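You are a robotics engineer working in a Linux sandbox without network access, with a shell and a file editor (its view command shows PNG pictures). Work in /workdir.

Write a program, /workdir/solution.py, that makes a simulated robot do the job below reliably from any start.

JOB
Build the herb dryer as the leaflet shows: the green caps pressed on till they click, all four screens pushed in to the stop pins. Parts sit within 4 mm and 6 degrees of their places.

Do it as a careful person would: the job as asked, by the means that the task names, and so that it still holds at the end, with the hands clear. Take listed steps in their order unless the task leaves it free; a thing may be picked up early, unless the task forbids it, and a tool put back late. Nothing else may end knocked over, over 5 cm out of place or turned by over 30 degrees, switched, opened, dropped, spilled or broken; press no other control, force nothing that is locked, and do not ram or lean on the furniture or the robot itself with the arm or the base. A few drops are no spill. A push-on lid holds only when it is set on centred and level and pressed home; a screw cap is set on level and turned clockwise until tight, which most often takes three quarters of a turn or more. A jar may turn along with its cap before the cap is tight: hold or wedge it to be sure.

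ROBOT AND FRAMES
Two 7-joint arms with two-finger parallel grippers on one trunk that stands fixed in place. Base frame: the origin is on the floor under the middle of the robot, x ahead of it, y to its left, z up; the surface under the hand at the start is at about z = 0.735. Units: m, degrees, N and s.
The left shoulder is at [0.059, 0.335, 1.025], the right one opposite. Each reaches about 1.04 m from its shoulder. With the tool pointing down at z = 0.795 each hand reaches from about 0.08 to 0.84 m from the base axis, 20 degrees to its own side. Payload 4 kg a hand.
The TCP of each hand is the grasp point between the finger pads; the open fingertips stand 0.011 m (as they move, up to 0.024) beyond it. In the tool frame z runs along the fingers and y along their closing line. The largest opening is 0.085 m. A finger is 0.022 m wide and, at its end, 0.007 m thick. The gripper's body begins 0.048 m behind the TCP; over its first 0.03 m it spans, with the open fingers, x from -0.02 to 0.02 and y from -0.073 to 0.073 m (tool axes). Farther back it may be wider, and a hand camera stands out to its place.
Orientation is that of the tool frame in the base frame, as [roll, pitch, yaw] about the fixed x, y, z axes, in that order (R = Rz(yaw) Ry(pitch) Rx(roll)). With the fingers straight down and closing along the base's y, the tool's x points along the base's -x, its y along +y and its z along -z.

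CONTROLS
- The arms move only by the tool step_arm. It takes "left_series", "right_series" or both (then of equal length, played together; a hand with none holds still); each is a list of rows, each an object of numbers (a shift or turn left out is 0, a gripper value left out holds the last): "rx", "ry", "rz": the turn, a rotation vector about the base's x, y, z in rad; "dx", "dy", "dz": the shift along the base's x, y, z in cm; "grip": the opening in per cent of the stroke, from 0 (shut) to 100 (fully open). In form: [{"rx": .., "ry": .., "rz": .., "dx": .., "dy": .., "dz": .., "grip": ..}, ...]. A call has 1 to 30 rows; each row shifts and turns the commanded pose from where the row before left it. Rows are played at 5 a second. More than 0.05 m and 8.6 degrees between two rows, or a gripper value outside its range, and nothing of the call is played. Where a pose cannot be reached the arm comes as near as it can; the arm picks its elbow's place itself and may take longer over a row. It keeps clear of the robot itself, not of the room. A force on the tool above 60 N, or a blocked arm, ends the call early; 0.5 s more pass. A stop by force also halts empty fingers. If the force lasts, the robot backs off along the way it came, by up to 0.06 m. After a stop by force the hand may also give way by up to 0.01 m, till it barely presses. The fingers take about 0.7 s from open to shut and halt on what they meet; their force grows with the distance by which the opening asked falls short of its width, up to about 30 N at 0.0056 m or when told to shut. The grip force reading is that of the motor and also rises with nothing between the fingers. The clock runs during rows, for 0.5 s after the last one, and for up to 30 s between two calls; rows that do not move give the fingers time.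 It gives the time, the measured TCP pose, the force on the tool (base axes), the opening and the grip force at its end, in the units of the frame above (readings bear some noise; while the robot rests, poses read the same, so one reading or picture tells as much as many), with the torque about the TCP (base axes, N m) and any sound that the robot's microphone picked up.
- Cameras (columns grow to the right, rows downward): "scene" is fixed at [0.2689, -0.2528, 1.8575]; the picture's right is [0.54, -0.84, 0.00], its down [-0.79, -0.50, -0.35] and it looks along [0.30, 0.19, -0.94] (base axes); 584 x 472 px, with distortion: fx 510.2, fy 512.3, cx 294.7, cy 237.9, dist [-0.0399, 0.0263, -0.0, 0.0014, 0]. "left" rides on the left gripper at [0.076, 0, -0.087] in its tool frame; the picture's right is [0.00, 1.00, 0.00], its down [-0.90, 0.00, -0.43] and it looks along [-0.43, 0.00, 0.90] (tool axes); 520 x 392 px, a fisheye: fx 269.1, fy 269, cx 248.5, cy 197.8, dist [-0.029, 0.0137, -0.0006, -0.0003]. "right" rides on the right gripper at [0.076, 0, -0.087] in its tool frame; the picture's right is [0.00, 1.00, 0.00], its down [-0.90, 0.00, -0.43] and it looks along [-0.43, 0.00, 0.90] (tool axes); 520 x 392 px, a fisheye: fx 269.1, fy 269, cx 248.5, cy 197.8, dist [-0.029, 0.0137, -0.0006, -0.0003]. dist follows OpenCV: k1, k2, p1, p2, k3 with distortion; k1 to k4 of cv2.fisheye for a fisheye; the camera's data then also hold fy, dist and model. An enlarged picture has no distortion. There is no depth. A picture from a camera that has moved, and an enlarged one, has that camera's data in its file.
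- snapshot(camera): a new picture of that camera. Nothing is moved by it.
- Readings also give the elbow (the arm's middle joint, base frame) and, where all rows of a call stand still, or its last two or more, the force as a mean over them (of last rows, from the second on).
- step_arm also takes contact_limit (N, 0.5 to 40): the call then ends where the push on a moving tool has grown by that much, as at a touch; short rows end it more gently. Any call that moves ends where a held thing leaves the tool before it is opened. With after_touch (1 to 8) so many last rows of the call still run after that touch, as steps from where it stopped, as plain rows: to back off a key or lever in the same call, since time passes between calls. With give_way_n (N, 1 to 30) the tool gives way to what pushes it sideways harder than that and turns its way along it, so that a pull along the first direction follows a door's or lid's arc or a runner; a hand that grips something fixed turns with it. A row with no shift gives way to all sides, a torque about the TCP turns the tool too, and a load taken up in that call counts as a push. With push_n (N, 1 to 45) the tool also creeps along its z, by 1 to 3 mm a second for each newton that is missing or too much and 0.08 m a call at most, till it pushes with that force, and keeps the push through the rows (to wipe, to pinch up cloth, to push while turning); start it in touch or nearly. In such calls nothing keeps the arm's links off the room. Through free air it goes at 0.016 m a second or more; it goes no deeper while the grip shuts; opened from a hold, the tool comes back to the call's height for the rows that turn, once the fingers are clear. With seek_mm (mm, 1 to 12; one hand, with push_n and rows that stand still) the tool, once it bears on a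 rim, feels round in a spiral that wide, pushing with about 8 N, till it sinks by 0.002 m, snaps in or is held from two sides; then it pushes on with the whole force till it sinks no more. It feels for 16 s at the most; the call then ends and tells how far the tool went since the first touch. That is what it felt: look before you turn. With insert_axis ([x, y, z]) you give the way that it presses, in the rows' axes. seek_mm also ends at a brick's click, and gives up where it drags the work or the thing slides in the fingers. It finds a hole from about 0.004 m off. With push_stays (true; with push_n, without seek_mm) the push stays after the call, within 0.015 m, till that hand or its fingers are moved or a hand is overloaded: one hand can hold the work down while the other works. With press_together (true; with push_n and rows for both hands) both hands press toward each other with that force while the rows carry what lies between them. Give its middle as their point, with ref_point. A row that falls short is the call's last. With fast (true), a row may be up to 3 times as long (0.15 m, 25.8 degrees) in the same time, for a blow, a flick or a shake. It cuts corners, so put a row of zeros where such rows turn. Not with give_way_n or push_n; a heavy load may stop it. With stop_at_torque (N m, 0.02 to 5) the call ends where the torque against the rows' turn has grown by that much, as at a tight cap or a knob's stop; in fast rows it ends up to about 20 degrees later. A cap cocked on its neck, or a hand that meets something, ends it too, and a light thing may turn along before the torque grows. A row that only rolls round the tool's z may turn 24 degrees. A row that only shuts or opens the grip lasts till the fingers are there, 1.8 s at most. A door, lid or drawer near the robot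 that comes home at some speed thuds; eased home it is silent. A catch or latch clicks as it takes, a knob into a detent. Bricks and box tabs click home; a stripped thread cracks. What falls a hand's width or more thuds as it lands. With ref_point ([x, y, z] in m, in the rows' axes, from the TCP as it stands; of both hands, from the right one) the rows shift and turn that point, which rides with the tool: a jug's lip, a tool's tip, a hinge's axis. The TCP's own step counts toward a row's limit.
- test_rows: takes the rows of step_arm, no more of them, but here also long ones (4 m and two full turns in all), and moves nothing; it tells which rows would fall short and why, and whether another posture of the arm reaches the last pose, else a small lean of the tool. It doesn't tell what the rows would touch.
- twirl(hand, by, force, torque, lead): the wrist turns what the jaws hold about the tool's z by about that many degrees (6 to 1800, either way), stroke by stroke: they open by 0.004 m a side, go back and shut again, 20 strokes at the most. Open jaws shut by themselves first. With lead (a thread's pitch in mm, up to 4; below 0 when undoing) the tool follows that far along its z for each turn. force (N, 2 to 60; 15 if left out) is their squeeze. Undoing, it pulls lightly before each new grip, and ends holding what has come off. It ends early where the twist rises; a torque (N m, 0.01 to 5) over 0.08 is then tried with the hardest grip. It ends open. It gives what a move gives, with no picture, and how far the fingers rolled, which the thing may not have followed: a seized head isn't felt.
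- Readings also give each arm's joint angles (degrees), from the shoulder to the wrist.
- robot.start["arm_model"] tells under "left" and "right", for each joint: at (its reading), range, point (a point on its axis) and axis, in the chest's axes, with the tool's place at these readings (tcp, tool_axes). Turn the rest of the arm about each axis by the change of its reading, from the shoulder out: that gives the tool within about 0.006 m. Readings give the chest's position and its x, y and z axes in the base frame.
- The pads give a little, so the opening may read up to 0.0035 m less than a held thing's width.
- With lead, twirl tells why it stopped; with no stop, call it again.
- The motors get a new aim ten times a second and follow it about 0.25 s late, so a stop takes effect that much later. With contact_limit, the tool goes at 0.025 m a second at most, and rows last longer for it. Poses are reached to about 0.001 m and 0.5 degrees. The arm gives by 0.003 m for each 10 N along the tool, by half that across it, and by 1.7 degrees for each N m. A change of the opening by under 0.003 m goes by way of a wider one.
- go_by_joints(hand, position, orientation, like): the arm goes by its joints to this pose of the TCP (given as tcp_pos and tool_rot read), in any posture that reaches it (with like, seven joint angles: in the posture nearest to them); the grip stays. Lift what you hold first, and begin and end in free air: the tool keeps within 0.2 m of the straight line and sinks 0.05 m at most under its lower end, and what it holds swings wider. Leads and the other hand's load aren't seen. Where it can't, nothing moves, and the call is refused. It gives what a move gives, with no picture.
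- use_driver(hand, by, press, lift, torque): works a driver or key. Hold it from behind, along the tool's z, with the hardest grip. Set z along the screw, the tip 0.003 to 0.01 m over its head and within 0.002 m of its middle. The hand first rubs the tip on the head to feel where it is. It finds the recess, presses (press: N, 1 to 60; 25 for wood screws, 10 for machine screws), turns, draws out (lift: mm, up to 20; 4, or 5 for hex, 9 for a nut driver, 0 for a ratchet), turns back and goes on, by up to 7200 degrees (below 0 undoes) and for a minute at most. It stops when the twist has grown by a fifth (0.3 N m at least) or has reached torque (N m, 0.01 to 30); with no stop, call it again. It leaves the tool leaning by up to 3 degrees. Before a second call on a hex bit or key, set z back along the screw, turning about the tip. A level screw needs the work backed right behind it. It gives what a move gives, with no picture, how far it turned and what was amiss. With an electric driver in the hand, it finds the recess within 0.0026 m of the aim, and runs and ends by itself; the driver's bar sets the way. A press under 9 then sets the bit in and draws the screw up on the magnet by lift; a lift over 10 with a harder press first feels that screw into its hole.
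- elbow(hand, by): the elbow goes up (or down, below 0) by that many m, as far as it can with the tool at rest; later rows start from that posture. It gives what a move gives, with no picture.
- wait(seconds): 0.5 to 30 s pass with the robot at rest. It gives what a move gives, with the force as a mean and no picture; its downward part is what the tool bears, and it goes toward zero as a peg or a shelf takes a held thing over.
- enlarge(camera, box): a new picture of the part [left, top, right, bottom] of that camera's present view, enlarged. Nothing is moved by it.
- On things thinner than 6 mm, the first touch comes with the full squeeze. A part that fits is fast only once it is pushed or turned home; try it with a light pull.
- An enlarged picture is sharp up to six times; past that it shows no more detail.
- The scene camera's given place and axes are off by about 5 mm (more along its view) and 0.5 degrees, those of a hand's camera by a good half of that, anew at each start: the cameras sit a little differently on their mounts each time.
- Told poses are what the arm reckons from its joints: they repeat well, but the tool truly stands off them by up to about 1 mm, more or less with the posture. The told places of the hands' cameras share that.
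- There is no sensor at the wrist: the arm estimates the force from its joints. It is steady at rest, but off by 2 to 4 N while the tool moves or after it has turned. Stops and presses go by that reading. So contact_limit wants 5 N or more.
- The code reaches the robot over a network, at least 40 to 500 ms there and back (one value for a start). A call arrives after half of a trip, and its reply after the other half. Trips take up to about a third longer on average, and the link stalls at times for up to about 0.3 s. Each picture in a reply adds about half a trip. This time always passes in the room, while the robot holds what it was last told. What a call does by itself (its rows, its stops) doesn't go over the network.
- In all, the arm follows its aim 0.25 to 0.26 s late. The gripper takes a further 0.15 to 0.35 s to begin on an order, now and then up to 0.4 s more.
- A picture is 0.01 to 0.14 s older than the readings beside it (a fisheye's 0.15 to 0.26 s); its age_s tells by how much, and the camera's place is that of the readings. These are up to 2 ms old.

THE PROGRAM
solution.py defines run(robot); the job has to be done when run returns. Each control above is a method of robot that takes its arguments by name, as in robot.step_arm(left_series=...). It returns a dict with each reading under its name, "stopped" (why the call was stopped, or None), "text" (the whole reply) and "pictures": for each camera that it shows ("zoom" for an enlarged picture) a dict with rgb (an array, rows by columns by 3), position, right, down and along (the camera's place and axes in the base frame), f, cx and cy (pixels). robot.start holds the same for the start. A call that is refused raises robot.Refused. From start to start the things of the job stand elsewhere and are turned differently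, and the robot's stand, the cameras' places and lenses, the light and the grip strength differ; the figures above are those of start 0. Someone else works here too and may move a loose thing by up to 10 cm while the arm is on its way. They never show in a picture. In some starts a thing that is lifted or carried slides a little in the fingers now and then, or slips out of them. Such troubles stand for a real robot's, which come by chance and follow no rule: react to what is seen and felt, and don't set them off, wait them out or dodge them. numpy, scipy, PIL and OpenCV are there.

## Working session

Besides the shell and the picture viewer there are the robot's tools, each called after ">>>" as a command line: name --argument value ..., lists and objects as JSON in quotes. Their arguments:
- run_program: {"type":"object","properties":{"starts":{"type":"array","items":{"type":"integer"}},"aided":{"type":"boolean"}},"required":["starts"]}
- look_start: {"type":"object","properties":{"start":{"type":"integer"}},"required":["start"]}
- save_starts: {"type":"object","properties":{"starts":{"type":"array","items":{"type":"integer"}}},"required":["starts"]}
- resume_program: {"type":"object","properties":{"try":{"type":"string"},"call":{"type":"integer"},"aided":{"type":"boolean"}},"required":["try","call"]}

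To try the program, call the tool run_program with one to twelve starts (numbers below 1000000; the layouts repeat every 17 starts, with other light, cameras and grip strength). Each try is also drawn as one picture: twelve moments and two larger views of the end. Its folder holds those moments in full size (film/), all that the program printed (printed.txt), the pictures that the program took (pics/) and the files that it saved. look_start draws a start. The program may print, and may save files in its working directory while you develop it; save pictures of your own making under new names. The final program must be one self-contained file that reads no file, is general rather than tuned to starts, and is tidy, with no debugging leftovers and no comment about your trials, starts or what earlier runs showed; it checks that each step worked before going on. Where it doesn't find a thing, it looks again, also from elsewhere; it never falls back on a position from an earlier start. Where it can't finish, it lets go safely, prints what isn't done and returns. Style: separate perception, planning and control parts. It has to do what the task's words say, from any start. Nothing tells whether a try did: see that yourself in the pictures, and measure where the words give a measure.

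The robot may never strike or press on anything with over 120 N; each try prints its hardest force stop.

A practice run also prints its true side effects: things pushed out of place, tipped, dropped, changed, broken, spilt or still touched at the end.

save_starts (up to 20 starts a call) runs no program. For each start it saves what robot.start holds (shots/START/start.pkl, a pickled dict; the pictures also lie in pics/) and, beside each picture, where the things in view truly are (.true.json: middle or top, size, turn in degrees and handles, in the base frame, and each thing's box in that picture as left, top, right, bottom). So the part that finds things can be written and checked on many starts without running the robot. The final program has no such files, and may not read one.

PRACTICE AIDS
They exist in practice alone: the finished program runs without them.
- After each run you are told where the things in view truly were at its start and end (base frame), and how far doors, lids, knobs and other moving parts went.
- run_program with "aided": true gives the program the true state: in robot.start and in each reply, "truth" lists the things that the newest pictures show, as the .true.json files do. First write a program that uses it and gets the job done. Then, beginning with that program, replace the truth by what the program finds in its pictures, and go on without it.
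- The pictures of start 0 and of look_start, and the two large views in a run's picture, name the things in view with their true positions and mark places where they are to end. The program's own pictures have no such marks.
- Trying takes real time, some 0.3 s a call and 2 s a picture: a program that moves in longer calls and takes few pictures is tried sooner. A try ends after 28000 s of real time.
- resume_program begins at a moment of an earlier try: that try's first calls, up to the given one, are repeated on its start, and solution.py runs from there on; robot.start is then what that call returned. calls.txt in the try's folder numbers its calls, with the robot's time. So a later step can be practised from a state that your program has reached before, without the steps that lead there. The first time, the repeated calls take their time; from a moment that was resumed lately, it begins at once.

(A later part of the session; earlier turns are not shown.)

View /workdir/runs/002_start0/film.png

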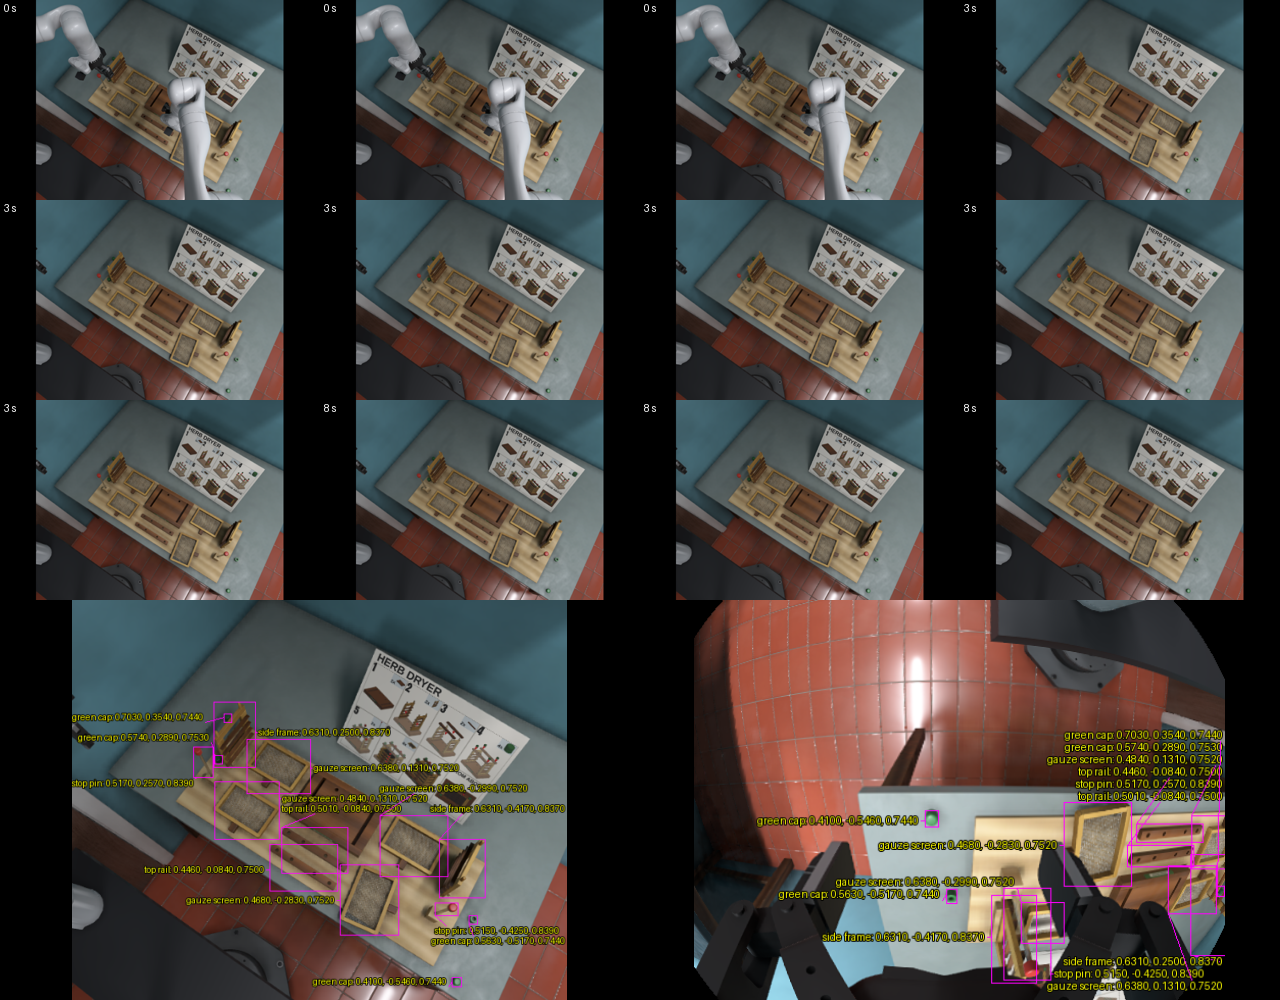

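```bash
cd /workdir; cat > mont.py <<'E'
import sys,cv2,numpy as np
def mont(files,out,cols=2,scale=1.0):
    ims=[cv2.imread(f) if isinstance(f,str) else f for f in files]
    ims=[cv2.resize(i,None,fx=scale,fy=scale,interpolation=cv2.INTER_CUBIC if scale>1 else cv2.INTER_AREA) for i in ims]
    h=max(i.shape[0] for i in ims);w=max(i.shape[1] for i in ims)
    rows=(len(ims)+cols-1)//cols
    M=np.zeros((h*rows,w*cols,3),np.uint8)
    for k,i in enumerate(ims):
        M[k//cols*h:k//cols*h+i.shape[0],k%cols*w:k%cols*w+i.shape[1]]=i
        if isinstance(files[k],str): cv2.putText(M,files[k].split('/')[-1],(k%cols*w+3,k//cols*h+12),0,0.4,(0,255,255),1)
    cv2.imwrite(out,M)
if __name__=='__main__':
    mont(sys.argv[4:],sys.argv[1],int(sys.argv[2]),float(sys.argv[3]))
E
P=runs/002_start0/pics; python3 mont.py pics/a.png 3 1 $P/00[4-9]_zoom.png; python3 mont.py pics/b.png 2 1 $P/003_zoom.png $P/01[0-2]_zoom.png
```

```text
(no output)
```

View /workdir/pics/a.png

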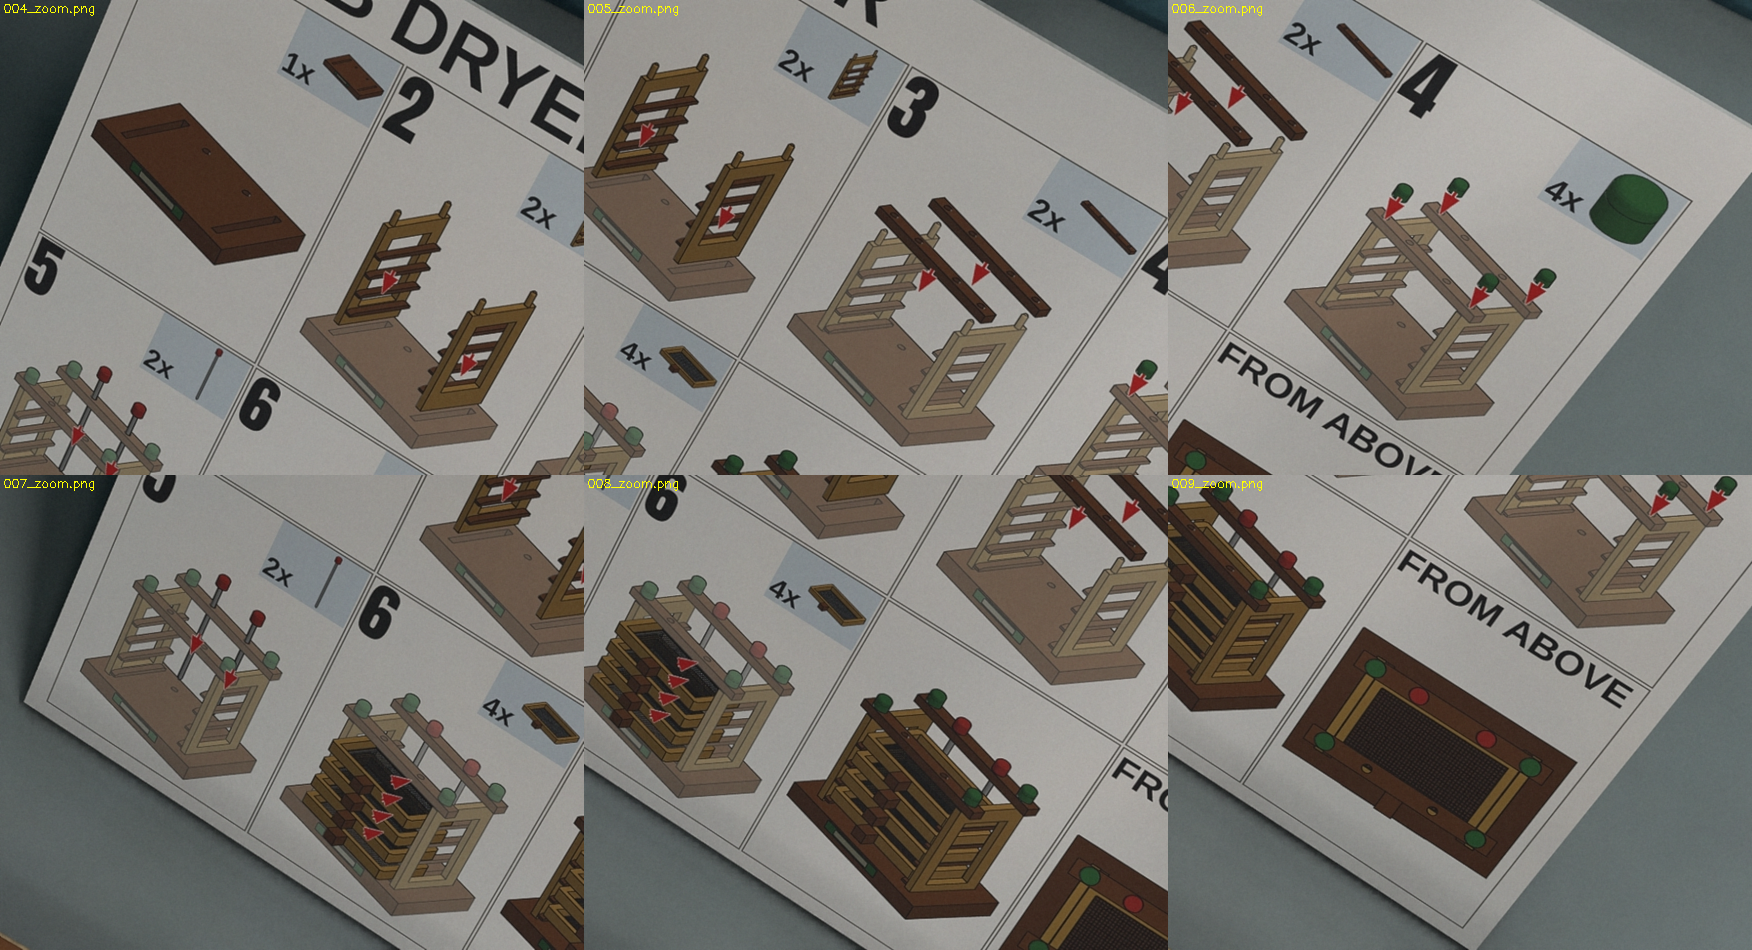

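View /workdir/pics/b.png

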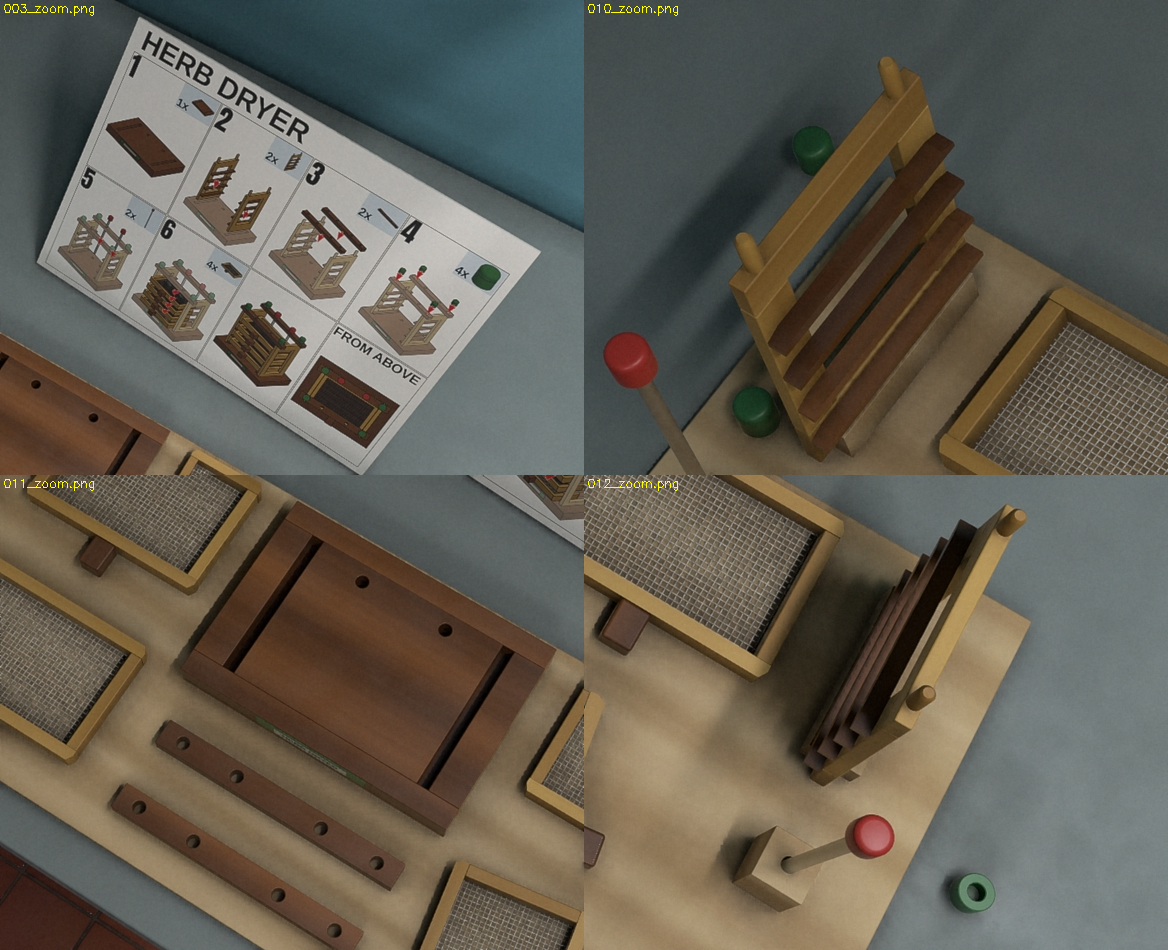

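```bash
cd /workdir; python3 mont.py pics/a.png 3 1 shots/{1,2,3,4,5,6,7,8,9}/pics/000_scene.png; python3 mont.py pics/b.png 3 1 shots/{10,11,12,13,14,15,16}/pics/000_scene.png
```

```text
(no output)
```

View /workdir/pics/a.png

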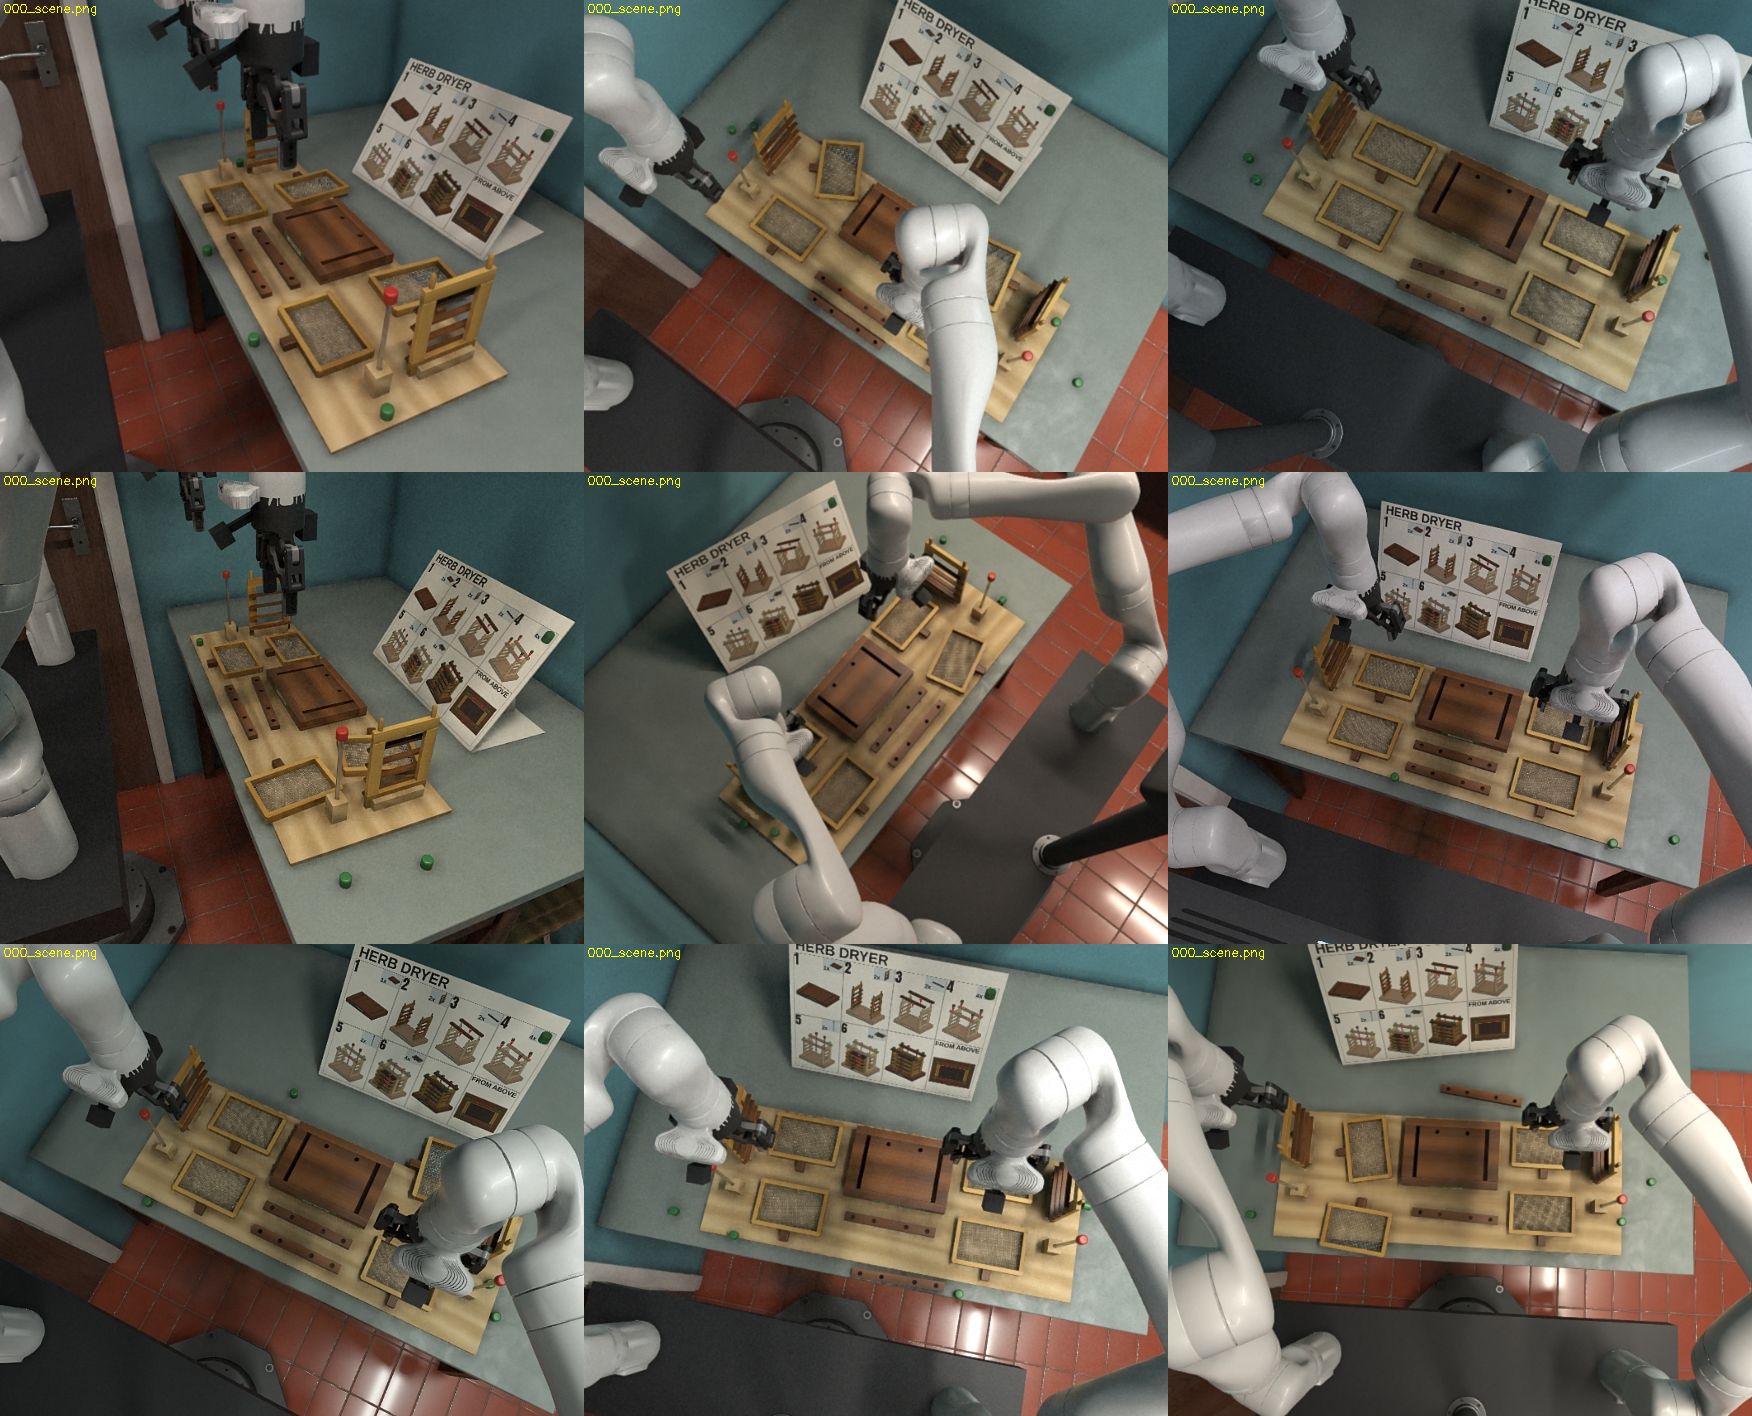

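View /workdir/pics/b.png

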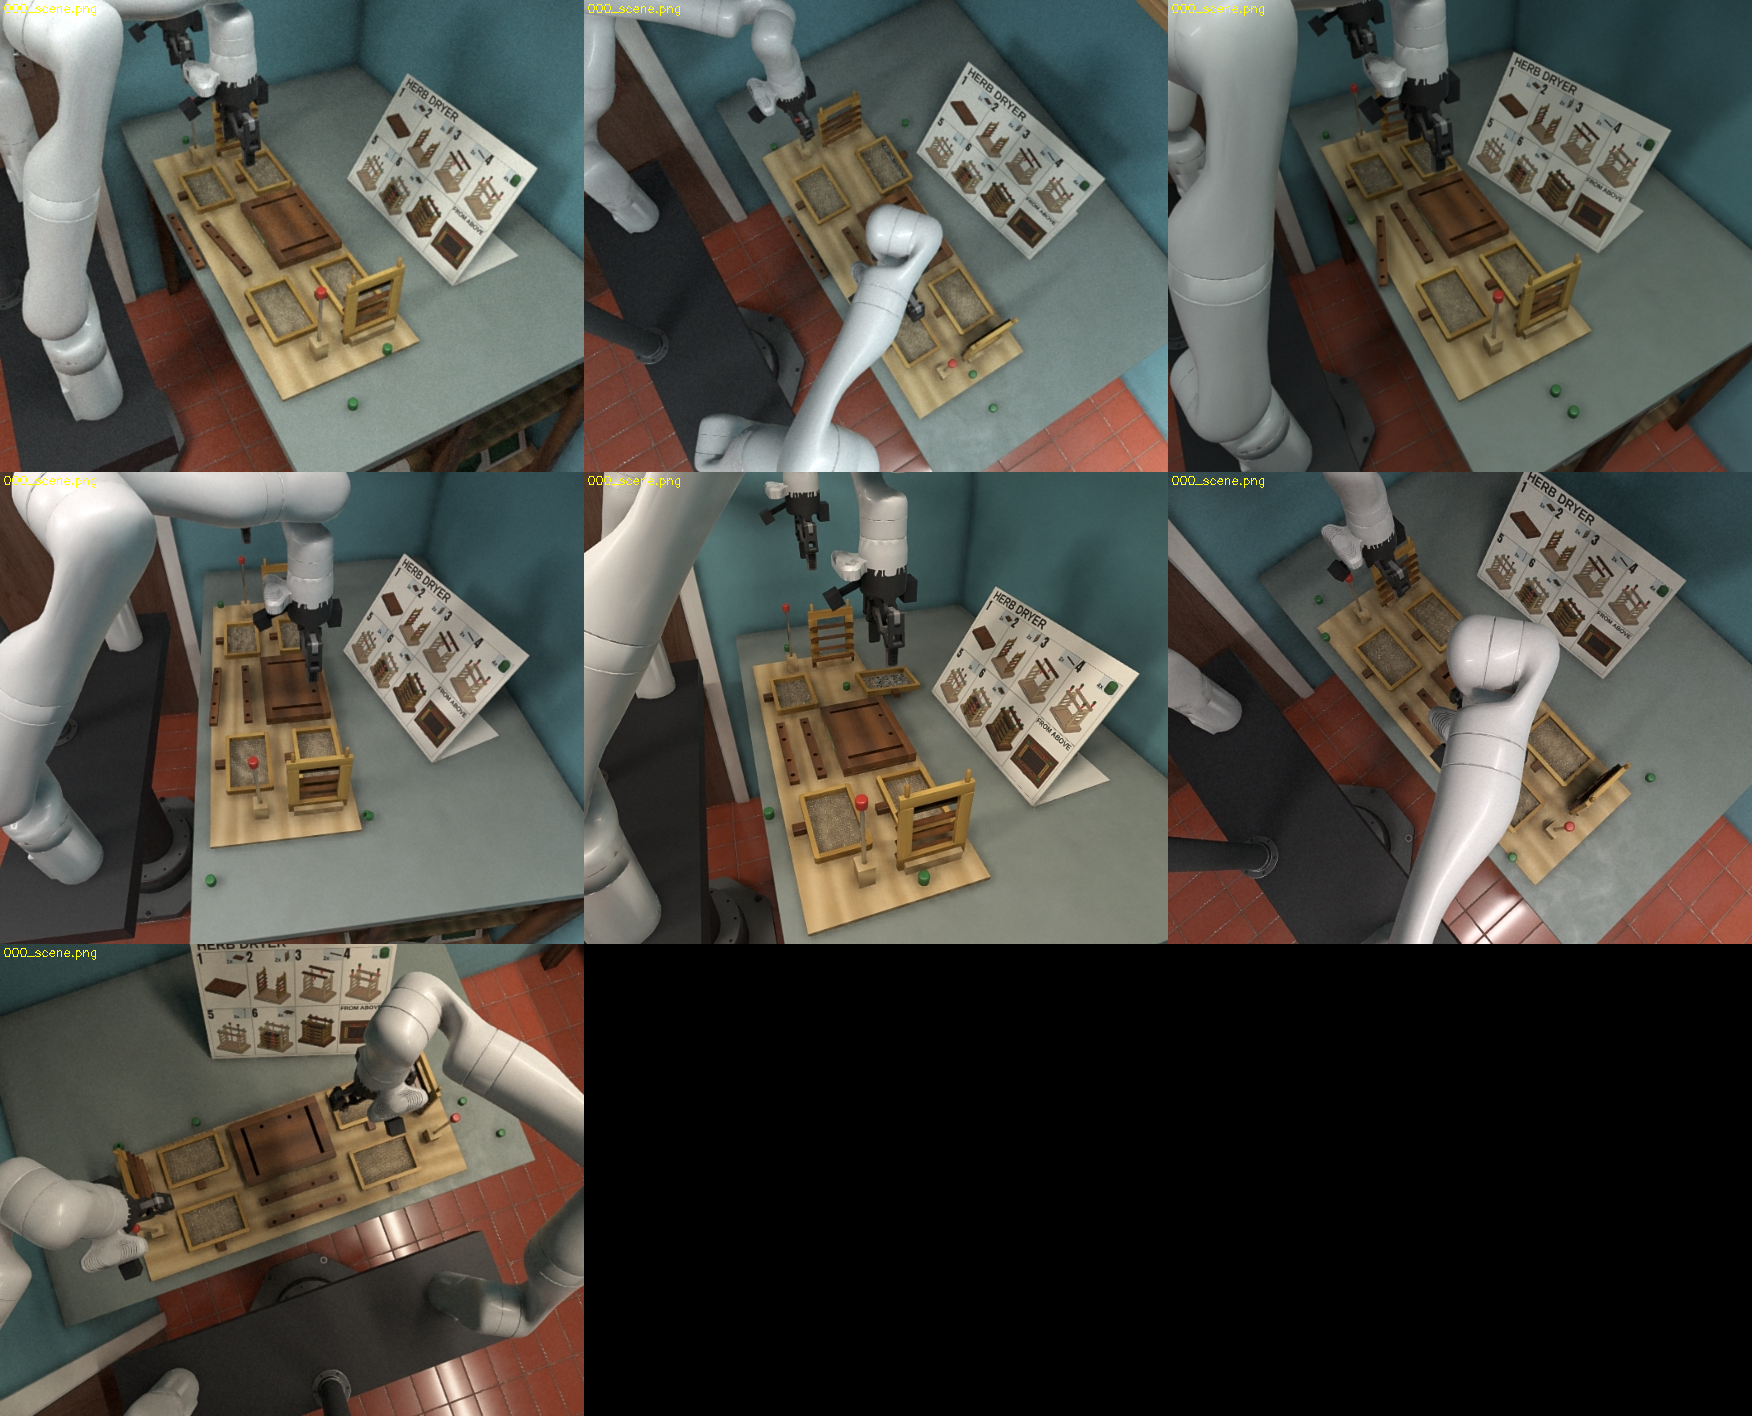

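```bash
cd /workdir; python3 - <<'E'
import pickle,numpy as np
from scipy.spatial.transform import Rotation as Ro
np.set_printoptions(precision=4,suppress=True,linewidth=200)
for s in range(17):
    st=pickle.load(open(f'shots/{s}/start.pkl','rb'))
    for h in ['left','right']:
        p=st['pictures'][h];R=Ro.from_euler('xyz',st[h+'_tool_rot'],degrees=True).as_matrix()
        if h=='left' or s<3: print(s,h,R.T@(p['position']-st[h+'_tcp_pos']),R.T@p['along'],p['f'],p['cx'],p['cy'],p.get('model'),p['rgb'].shape,p['dist'], st['pictures']['scene']['f'],st['pictures']['scene']['rgb'].shape)
E
cat > xlib.py <<'E'
import numpy as np, pickle, time
from scipy.spatial.transform import Rotation as Ro
DOWN=np.diag([-1.,1,-1])
def rot(ax,deg): return Ro.from_euler(ax,deg,degrees=True).as_matrix()
class X:
    def __init__(s,robot):
        s.r=robot; s.last=robot.start; s.log=[]
    def pose(s,h):
        return np.array(s.last[h+'_tcp_pos']),Ro.from_euler('xyz',s.last[h+'_tool_rot'],degrees=True).as_matrix()
    def rows(s,h,dp,rv,n,grip=None,**kw):
        row=dict(dx=dp[0]*100/n,dy=dp[1]*100/n,dz=dp[2]*100/n,rx=rv[0]/n,ry=rv[1]/n,rz=rv[2]/n)
        row={k:float(v) for k,v in row.items()}
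        if grip is not None: row['grip']=grip
        while n>0:
            s.last=s.r.step_arm(**{h+'_series':[row]*min(n,30)},**kw); n-=30
            if s.last['stopped']: break
        s.show(h); return s.last
    def show(s,h):
        l=s.last
        extra=[x for x in l['text'].split('\n') if not x.startswith(('left_','right_','chest','clock','left joints','right joints'))]
        print(l['clock'],h,l[h+'_tcp_pos'],l[h+'_tool_rot'],'F',l[h+'_contact_force'],'T',l[h+'_torque'],'gap',l[h+'_finger_gap'],l[h+'_grasp_force'],'q',l[h+'_joint angles'],'el',l[h+'_elbow'],extra)
    def go(s,h,p,R=None,step=0.03,grip=None,**kw):
        p0,R0=s.pose(h)
        rv=np.zeros(3) if R is None else Ro.from_matrix(R@R0.T).as_rotvec()
        dp=np.array(p)-p0
        n=int(max(1,np.ceil(np.linalg.norm(dp)/step),np.ceil(np.linalg.norm(rv)/0.12)))
        return s.rows(h,dp,rv,n,grip,**kw)
    def grip(s,h,g): return s.rows(h,np.zeros(3),np.zeros(3),1,g)
    def snap(s,c):
        r=s.r.snapshot(camera=c); s.log.append((c,None,r)); return r['pictures'][c]
    def zoom(s,c,box):
        r=s.r.enlarge(camera=c,box=[int(v) for v in box]); s.log.append((c,box,r)); return r['pictures']['zoom']
    def save(s): pickle.dump(s.log,open('log.pkl','wb'))
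E
cat > solution.py <<'E'
import sys,os,time
from xlib import *
def run(robot):
    print(os.getcwd(),os.cpu_count(),[a for a in dir(robot) if not a.startswith('_')])
    x=X(robot)
    t=time.time()
    x.go('left',[0.45,0.25,1.1])
    x.go('right',[0.60,-0.084,0.90],DOWN)
    print('t',time.time()-t)
    x.snap('right')
    for b in ([0,0,520,392],[100,20,400,246],[190,80,310,170],[0,0,130,98]):
        p=x.zoom('right',b); print({k:(v if k!='rgb' else v.shape) for k,v in p.items()},x.log[-1][2]['text'])
    print('t',time.time()-t)
    x.go('right',[0.60,-0.084,0.90],DOWN)
    x.grip('right',0); x.snap('right')
    x.grip('right',25); x.snap('right')
    x.grip('right',100)
    # look at the right gripper with the left camera
    x.go('right',[0.50,-0.12,1.0],DOWN)
    x.go('left',[0.50,0.2,1.15],rot('z',90)@DOWN)
    x.go('left',[0.50,0.2,1.15],rot('z',180)@DOWN)
    x.go('left',[0.50,0.2,1.15],rot('z',270)@DOWN)
    x.snap('left')
    x.go('left',[0.50,0.15,1.12],rot('x',-50)@rot('z',270)@DOWN)
    x.snap('left');x.zoom('left',[60,0,460,300])
    print('t',time.time()-t)
    x.save()
E
```

```text
0 left [ 0.0756  0.0003 -0.0863] [-0.4293  0.      0.9032] 269.1 248.5 197.8 fisheye (392, 520, 3) [-0.029   0.0137 -0.0006 -0.0003] 510.2 (472, 584, 3)
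0 right [ 0.0764  0.0001 -0.0864] [-0.4294 -0.0001  0.9031] 269.1 248.5 197.8 fisheye (392, 520, 3) [-0.029   0.0137 -0.0006 -0.0003] 510.2 (472, 584, 3)
1 left [ 0.0755 -0.0003 -0.086 ] [-0.4307  0.0006  0.9025] 269.1 248.5 197.8 fisheye (392, 520, 3) [-0.029   0.0137 -0.0006 -0.0003] 494.0 (472, 584, 3)
1 right [ 0.0766  0.0007 -0.0865] [-0.4308  0.0005  0.9024] 269.1 248.5 197.8 fisheye (392, 520, 3) [-0.029   0.0137 -0.0006 -0.0003] 494.0 (472, 584, 3)
2 left [ 0.0766 -0.0007 -0.0862] [-0.4308 -0.0014  0.9024] 269.1 248.5 197.8 fisheye (392, 520, 3) [-0.029   0.0137 -0.0006 -0.0003] 515.5 (472, 584, 3)
2 right [ 0.0756  0.0001 -0.0866] [-0.4307 -0.0003  0.9025] 269.1 248.5 197.8 fisheye (392, 520, 3) [-0.029   0.0137 -0.0006 -0.0003] 515.5 (472, 584, 3)
3 left [ 0.0766  0.0007 -0.0863] [-0.4304  0.0008  0.9027] 269.1 248.5 197.8 fisheye (392, 520, 3) [-0.029   0.0137 -0.0006 -0.0003] 579.4 (472, 584, 3)
4 left [ 0.0769  0.0008 -0.0864] [-0.4313 -0.0022  0.9022] 269.1 248.5 197.8 fisheye (392, 520, 3) [-0.029   0.0137 -0.0006 -0.0003] 464.7 (472, 584, 3)
5 left [ 0.0759 -0.0004 -0.0861] [-0.4297 -0.0012  0.903 ] 269.1 248.5 197.8 fisheye (392, 520, 3) [-0.029   0.0137 -0.0006 -0.0003] 612.0 (472, 584, 3)
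6 left [ 0.0758 -0.0001 -0.0866] [-0.4287  0.0024  0.9035] 269.1 248.5 197.8 fisheye (392, 520, 3) [-0.029   0.0137 -0.0006 -0.0003] 495.5 (472, 584, 3)
7 left [ 0.0766 -0.0005 -0.0862] [-0.4293 -0.0013  0.9032] 269.1 248.5 197.8 fisheye (392, 520, 3) [-0.029   0.0137 -0.0006 -0.0003] 499.4 (472, 584, 3)
8 left [ 0.0756 -0.0008 -0.0862] [-0.4315  0.0003  0.9021] 269.1 248.5 197.8 fisheye (392, 520, 3) [-0.029   0.0137 -0.0006 -0.0003] 515.5 (472, 584, 3)
9 left [ 0.0769  0.0002 -0.0865] [-0.4301 -0.0009  0.9028] 269.1 248.5 197.8 fisheye (392, 520, 3) [-0.029   0.0137 -0.0006 -0.0003] 492.1 (472, 584, 3)
10 left [ 0.0768 -0.0009 -0.0863] [-0.431   0.001   0.9023] 269.1 248.5 197.8 fisheye (392, 520, 3) [-0.029   0.0137 -0.0006 -0.0003] 612.0 (472, 584, 3)
11 left [ 0.0761 -0.001  -0.0863] [-0.4301  0.001   0.9028] 269.1 248.5 197.8 fisheye (392, 520, 3) [-0.029   0.0137 -0.0006 -0.0003] 561.9 (472, 584, 3)
12 left [ 0.077   0.0002 -0.0861] [-0.4306  0.0015  0.9026] 269.1 248.5 197.8 fisheye (392, 520, 3) [-0.029   0.0137 -0.0006 -0.0003] 481.8 (472, 584, 3)
13 left [ 0.0774 -0.0001 -0.0861] [-0.4308 -0.0011  0.9025] 269.1 248.5 197.8 fisheye (392, 520, 3) [-0.029   0.0137 -0.0006 -0.0003] 428.3 (472, 584, 3)
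14 left [ 0.0752 -0.0001 -0.0865] [-0.4298 -0.0005  0.9029] 269.1 248.5 197.8 fisheye (392, 520, 3) [-0.029   0.0137 -0.0006 -0.0003] 445.2 (472, 584, 3)
15 left [ 0.0757 -0.0004 -0.0861] [-0.4309 -0.001   0.9024] 269.1 248.5 197.8 fisheye (392, 520, 3) [-0.029   0.0137 -0.0006 -0.0003] 479.0 (472, 584, 3)
16 left [ 0.0761 -0.0009 -0.086 ] [-0.4304  0.0011  0.9027] 269.1 248.5 197.8 fisheye (392, 520, 3) [-0.029   0.0137 -0.0006 -0.0003] 476.3 (472, 584, 3)
```

>>> run_program --starts '[0]' --aided true

```text
start 0: the program crashed; ended at 0 s after 0 calls; force stops 0; side effects: none; picture: runs/003_start0/film.png
truly, at the start (base frame, m): side frame middle [0.631, 0.25, 0.837], turned -90.0 degrees; top rail middle [0.501, -0.084, 0.75], turned -90.0 degrees; stop pin middle [0.517, 0.257, 0.839], turned -90.0 degrees; side frame middle [0.631, -0.417, 0.837], turned 90.0 degrees; top rail middle [0.446, -0.084, 0.75], turned -90.0 degrees; stop pin middle [0.515, -0.425, 0.839], turned -90.0 degrees; gauze screen middle [0.484, 0.131, 0.752], turned -90.0 degrees; gauze screen middle [0.468, -0.283, 0.752], turned 9.0 degrees; gauze screen middle [0.638, 0.131, 0.752], turned -90.0 degrees; gauze screen middle [0.638, -0.299, 0.752], turned -90.0 degrees; green cap middle [0.574, 0.289, 0.753], turned 154.0 degrees; green cap middle [0.563, -0.517, 0.744], turned 58.0 degrees; green cap middle [0.703, 0.354, 0.744], turned 142.0 degrees; green cap middle [0.41, -0.546, 0.744], turned -94.0 degrees; dryer work board middle [0.561, -0.084, 0.762], turned -90.0 degrees; dryer base middle [0.621, -0.084, 0.757], turned -90.0 degrees
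truly, at the end (base frame, m): side frame middle [0.631, 0.25, 0.837], turned -90.0 degrees; top rail middle [0.501, -0.084, 0.75], turned -90.0 degrees; stop pin middle [0.517, 0.257, 0.839], turned -90.0 degrees; side frame middle [0.631, -0.417, 0.837], turned 90.0 degrees; top rail middle [0.446, -0.084, 0.75], turned -90.0 degrees; stop pin middle [0.515, -0.425, 0.839], turned -90.0 degrees; gauze screen middle [0.484, 0.131, 0.752], turned -90.0 degrees; gauze screen middle [0.468, -0.283, 0.752], turned 9.0 degrees; gauze screen middle [0.638, 0.131, 0.752], turned -90.0 degrees; gauze screen middle [0.638, -0.299, 0.752], turned -90.0 degrees; green cap middle [0.574, 0.289, 0.753], turned 154.0 degrees; green cap middle [0.563, -0.517, 0.744], turned 58.0 degrees; green cap middle [0.703, 0.354, 0.744], turned 142.0 degrees; green cap middle [0.41, -0.546, 0.744], turned -94.0 degrees; dryer work board middle [0.561, -0.084, 0.762], turned -90.0 degrees; dryer base middle [0.621, -0.084, 0.757], turned -90.0 degrees
Traceback (most recent call last):
  File "solution.py", line 2, in <module>
    from xlib import *
ModuleNotFoundError: No module named 'xlib'
```

```bash
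cd /workdir; sed '/from xlib/d' solution.py > e1.py; cat xlib.py e1.py > solution.py
```

```text
(no output)
```

>>> run_program --starts '[0]' --aided true

```text
start 0: the program ran to its end; ended at 31 s after 21 calls; force stops 0; side effects: none; picture: runs/004_start0/film.png
truly, at the start (base frame, m): side frame middle [0.631, 0.25, 0.837], turned -90.0 degrees; top rail middle [0.501, -0.084, 0.75], turned -90.0 degrees; stop pin middle [0.517, 0.257, 0.839], turned -90.0 degrees; side frame middle [0.631, -0.417, 0.837], turned 90.0 degrees; top rail middle [0.446, -0.084, 0.75], turned -90.0 degrees; stop pin middle [0.515, -0.425, 0.839], turned -90.0 degrees; gauze screen middle [0.484, 0.131, 0.752], turned -90.0 degrees; gauze screen middle [0.468, -0.283, 0.752], turned 9.0 degrees; gauze screen middle [0.638, 0.131, 0.752], turned -90.0 degrees; gauze screen middle [0.638, -0.299, 0.752], turned -90.0 degrees; green cap middle [0.574, 0.289, 0.753], turned 154.0 degrees; green cap middle [0.563, -0.517, 0.744], turned 58.0 degrees; green cap middle [0.703, 0.354, 0.744], turned 142.0 degrees; green cap middle [0.41, -0.546, 0.744], turned -94.0 degrees; dryer work board middle [0.561, -0.084, 0.762], turned -90.0 degrees; dryer base middle [0.621, -0.084, 0.757], turned -90.0 degrees
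truly, at the end (base frame, m): side frame middle [0.631, 0.25, 0.837], turned -90.0 degrees; top rail middle [0.501, -0.084, 0.75], turned -90.0 degrees; stop pin middle [0.517, 0.257, 0.839], turned -90.0 degrees; side frame middle [0.631, -0.417, 0.837], turned 90.0 degrees; top rail middle [0.446, -0.084, 0.75], turned -90.0 degrees; stop pin middle [0.515, -0.425, 0.839], turned -90.0 degrees; gauze screen middle [0.484, 0.131, 0.752], turned -90.0 degrees; gauze screen middle [0.468, -0.283, 0.752], turned 9.0 degrees; gauze screen middle [0.638, 0.131, 0.752], turned -90.0 degrees; gauze screen middle [0.638, -0.299, 0.752], turned -90.0 degrees; green cap middle [0.574, 0.289, 0.753], turned 154.0 degrees; green cap middle [0.563, -0.517, 0.744], turned 58.0 degrees; green cap middle [0.703, 0.354, 0.744], turned 142.0 degrees; green cap middle [0.41, -0.546, 0.744], turned -94.0 degrees; dryer work board middle [0.561, -0.084, 0.762], turned -90.0 degrees; dryer base middle [0.621, -0.084, 0.757], turned -90.0 degrees
'f': 335.2, 'cx': 256.3, 'cy': 380.1, 'age_s': 0.228, 'rgb': (520, 520, 3)} 1.25 times; it has an f, cx and cy of its own
{'position': array([ 0.5239, -0.084 ,  0.9873]), 'right': array([-6.e-04,  1.e+00, -8.e-04]), 'down': array([9.030e-01, 9.000e-04, 4.297e-01]), 'along': array([ 4.297e-01, -6.000e-04, -9.030e-01]), 'f': 1063.6, 'cx': 253.0, 'cy': 570.8, 'age_s': 0.224, 'rgb': (520, 520, 3)} 3.95 times; it has an f, cx and cy of its own
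{'position': array([ 0.5239, -0.084 ,  0.9873]), 'right': array([-6.e-04,  1.e+00, -9.e-04]), 'down': array([9.029e-01, 9.000e-04, 4.298e-01]), 'along': array([ 4.298e-01, -6.000e-04, -9.029e-01]), 'f': 302.0, 'cx': 647.4, 'cy': 647.4, 'age_s': 0.241, 'rgb': (520, 520, 3)} 1.12 times; it has an f, cx and cy of its own
t 11.440313577651978
7.5 right [0.6003, -0.0842, 0.8996] [180.0, 0.0, -179.9] F [-0.6, -0.4, -0.6] T [0.06, 0.01, 0.01] gap 0.0852 0.1 q [6.4, 51.8, -41.2, 64.2, 32.4, 74.8, 135.8] el [0.387, -0.3, 1.2881] []
10.3 right [0.6003, -0.0842, 0.8995] [180.0, 0.0, -179.9] F [-0.8, 0.3, -0.5] T [-0.04, -0.07, -0.07] gap 0.0 24.2 q [6.4, 51.8, -41.2, 64.2, 32.4, 74.8, 135.8] el [0.387, -0.3, 1.2881] []
12.2 right [0.6003, -0.0842, 0.8995] [180.0, 0.0, 180.0] F [-0.9, 0.7, -1.4] T [-0.05, -0.11, -0.07] gap 0.0207 0.0 q [6.4, 51.8, -41.2, 64.2, 32.4, 74.8, 135.8] el [0.387, -0.3, 1.2881] []
14.6 right [0.6005, -0.0844, 0.8986] [-179.9, -0.1, -179.9] F [-1.6, 1.4, -0.8] T [-0.19, -0.15, 0.02] gap 0.0852 0.1 q [6.4, 51.8, -41.2, 64.2, 32.5, 74.7, 135.7] el [0.387, -0.3, 1.2881] []
16.5 right [0.4991, -0.1199, 1.001] [180.0, 0.1, 180.0] F [-0.2, -0.1, 0.9] T [0.15, 0.11, -0.21] gap 0.0852 0.0 q [-1.9, 33.7, -47.4, 79.7, 24.9, 77.1, 134.0] el [0.2889, -0.3451, 1.3769] []
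20.1 left [0.5004, 0.2009, 1.15] [179.9, 0.2, -89.8] F [-1.6, 3.6, -0.8] T [-0.59, -0.21, -0.4] gap 0.0852 0.1 q [-1.8, 23.5, -31.8, 61.0, 12.4, 98.7, 63.9] el [0.225, 0.3421, 1.412] []
23.6 left [0.5004, 0.1996, 1.1501] [179.9, -0.1, 0.0] F [1.0, 3.7, -0.5] T [-0.64, 0.11, -0.4] gap 0.0852 0.0 q [8.3, 21.2, -13.3, 61.8, 4.8, 97.4, -20.1] el [0.21, 0.3141, 1.4179] []
27.2 left [0.5007, 0.1991, 1.1506] [-180.0, 0.0, 89.8] F [0.6, 2.0, 0.2] T [-0.33, 0.04, -0.31] gap 0.0852 0.0 q [18.8, 20.5, 4.0, 62.0, -1.4, 97.5, -105.0] el [0.2019, 0.288, 1.419] []
30.1 left [0.4995, 0.1502, 1.1204] [179.9, 49.9, 89.6] F [-1.8, 3.9, 0.3] T [-0.3, -0.27, -0.08] gap 0.0852 0.1 q [-9.9, 20.5, -3.4, 88.1, -48.7, 83.1, -71.5] el [0.2039, 0.3612, 1.419] []
t 41.81237292289734
```

```bash
cd /workdir; R=runs/004_start0; head -8 $R/printed.txt; ls $R $R/pics; python3 mont.py pics/a.png 3 1 $(ls $R/pics/*.png | grep -v 000_)
```

```text
/workdir/runs/004_start0 2 ['Refused', 'start']
1.5 left [0.4496, 0.2496, 1.1003] [-179.9, 0.2, -180.0] F [1.2, -0.7, -0.5] T [0.06, 0.21, -0.14] gap 0.0852 0.1 q [-26.9, 18.3, -53.7, 82.3, 14.7, 86.6, 153.8] el [0.1699, 0.395, 1.4262] []
4.3 right [0.6003, -0.0843, 0.9007] [180.0, 0.0, -179.9] F [-0.6, 0.7, 0.0] T [0.03, 0.09, -0.1] gap 0.0852 0.0 q [6.4, 51.7, -41.2, 64.1, 32.4, 74.9, 135.8] el [0.3859, -0.3, 1.289] []
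t 4.134197473526001
{'position': array([ 0.5239, -0.084 ,  0.9874]), 'right': array([-6.e-04,  1.e+00, -8.e-04]), 'down': array([9.028e-01, 9.000e-04, 4.300e-01]), 'along': array([ 4.300e-01, -6.000e-04, -9.028e-01]), 'f': 121.2, 'cx': 259.8, 'cy': 259.8, 'age_s': 0.215, 'rgb': (520, 520, 3)} 0.45 times; it has an f, cx and cy of its own
{'position': array([ 0.5239, -0.084 ,  0.9873]), 'right': array([-6.e-04,  1.e+00, -8.e-04]), 'down': array([9.030e-01, 9.000e-04, 4.297e-01]), 'along': array([ 4.297e-01, -6.000e-04, -9.030e-01]), 'f': 335.2, 'cx': 256.3, 'cy': 380.1, 'age_s': 0.228, 'rgb': (520, 520, 3)} 1.25 times; it has an f, cx and cy of its own
{'position': array([ 0.5239, -0.084 ,  0.9873]), 'right': array([-6.e-04,  1.e+00, -8.e-04]), 'down': array([9.030e-01, 9.000e-04, 4.297e-01]), 'along': array([ 4.297e-01, -6.000e-04, -9.030e-01]), 'f': 1063.6, 'cx': 253.0, 'cy': 570.8, 'age_s': 0.224, 'rgb': (520, 520, 3)} 3.95 times; it has an f, cx and cy of its own
{'position': array([ 0.5239, -0.084 ,  0.9873]), 'right': array([-6.e-04,  1.e+00, -9.e-04]), 'down': array([9.029e-01, 9.000e-04, 4.298e-01]), 'along': array([ 4.298e-01, -6.000e-04, -9.029e-01]), 'f': 302.0, 'cx': 647.4, 'cy': 647.4, 'age_s': 0.241, 'rgb': (520, 520, 3)} 1.12 times; it has an f, cx and cy of its own
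runs/004_start0:
calls.txt
film
film.png
log.pkl
pics
printed.txt
solution.py

runs/004_start0/pics:
000_left.json
000_left.png
000_right.json
000_right.png
000_scene.json
000_scene.png
003_right.json
003_right.png
004_zoom.json
004_zoom.png
005_zoom.json
005_zoom.png
007_zoom.json
007_zoom.png
008_zoom.json
008_zoom.png
011_right.json
011_right.png
014_right.json
014_right.png
022_left.json
022_left.png
025_left.json
025_left.png
026_zoom.json
026_zoom.png
```

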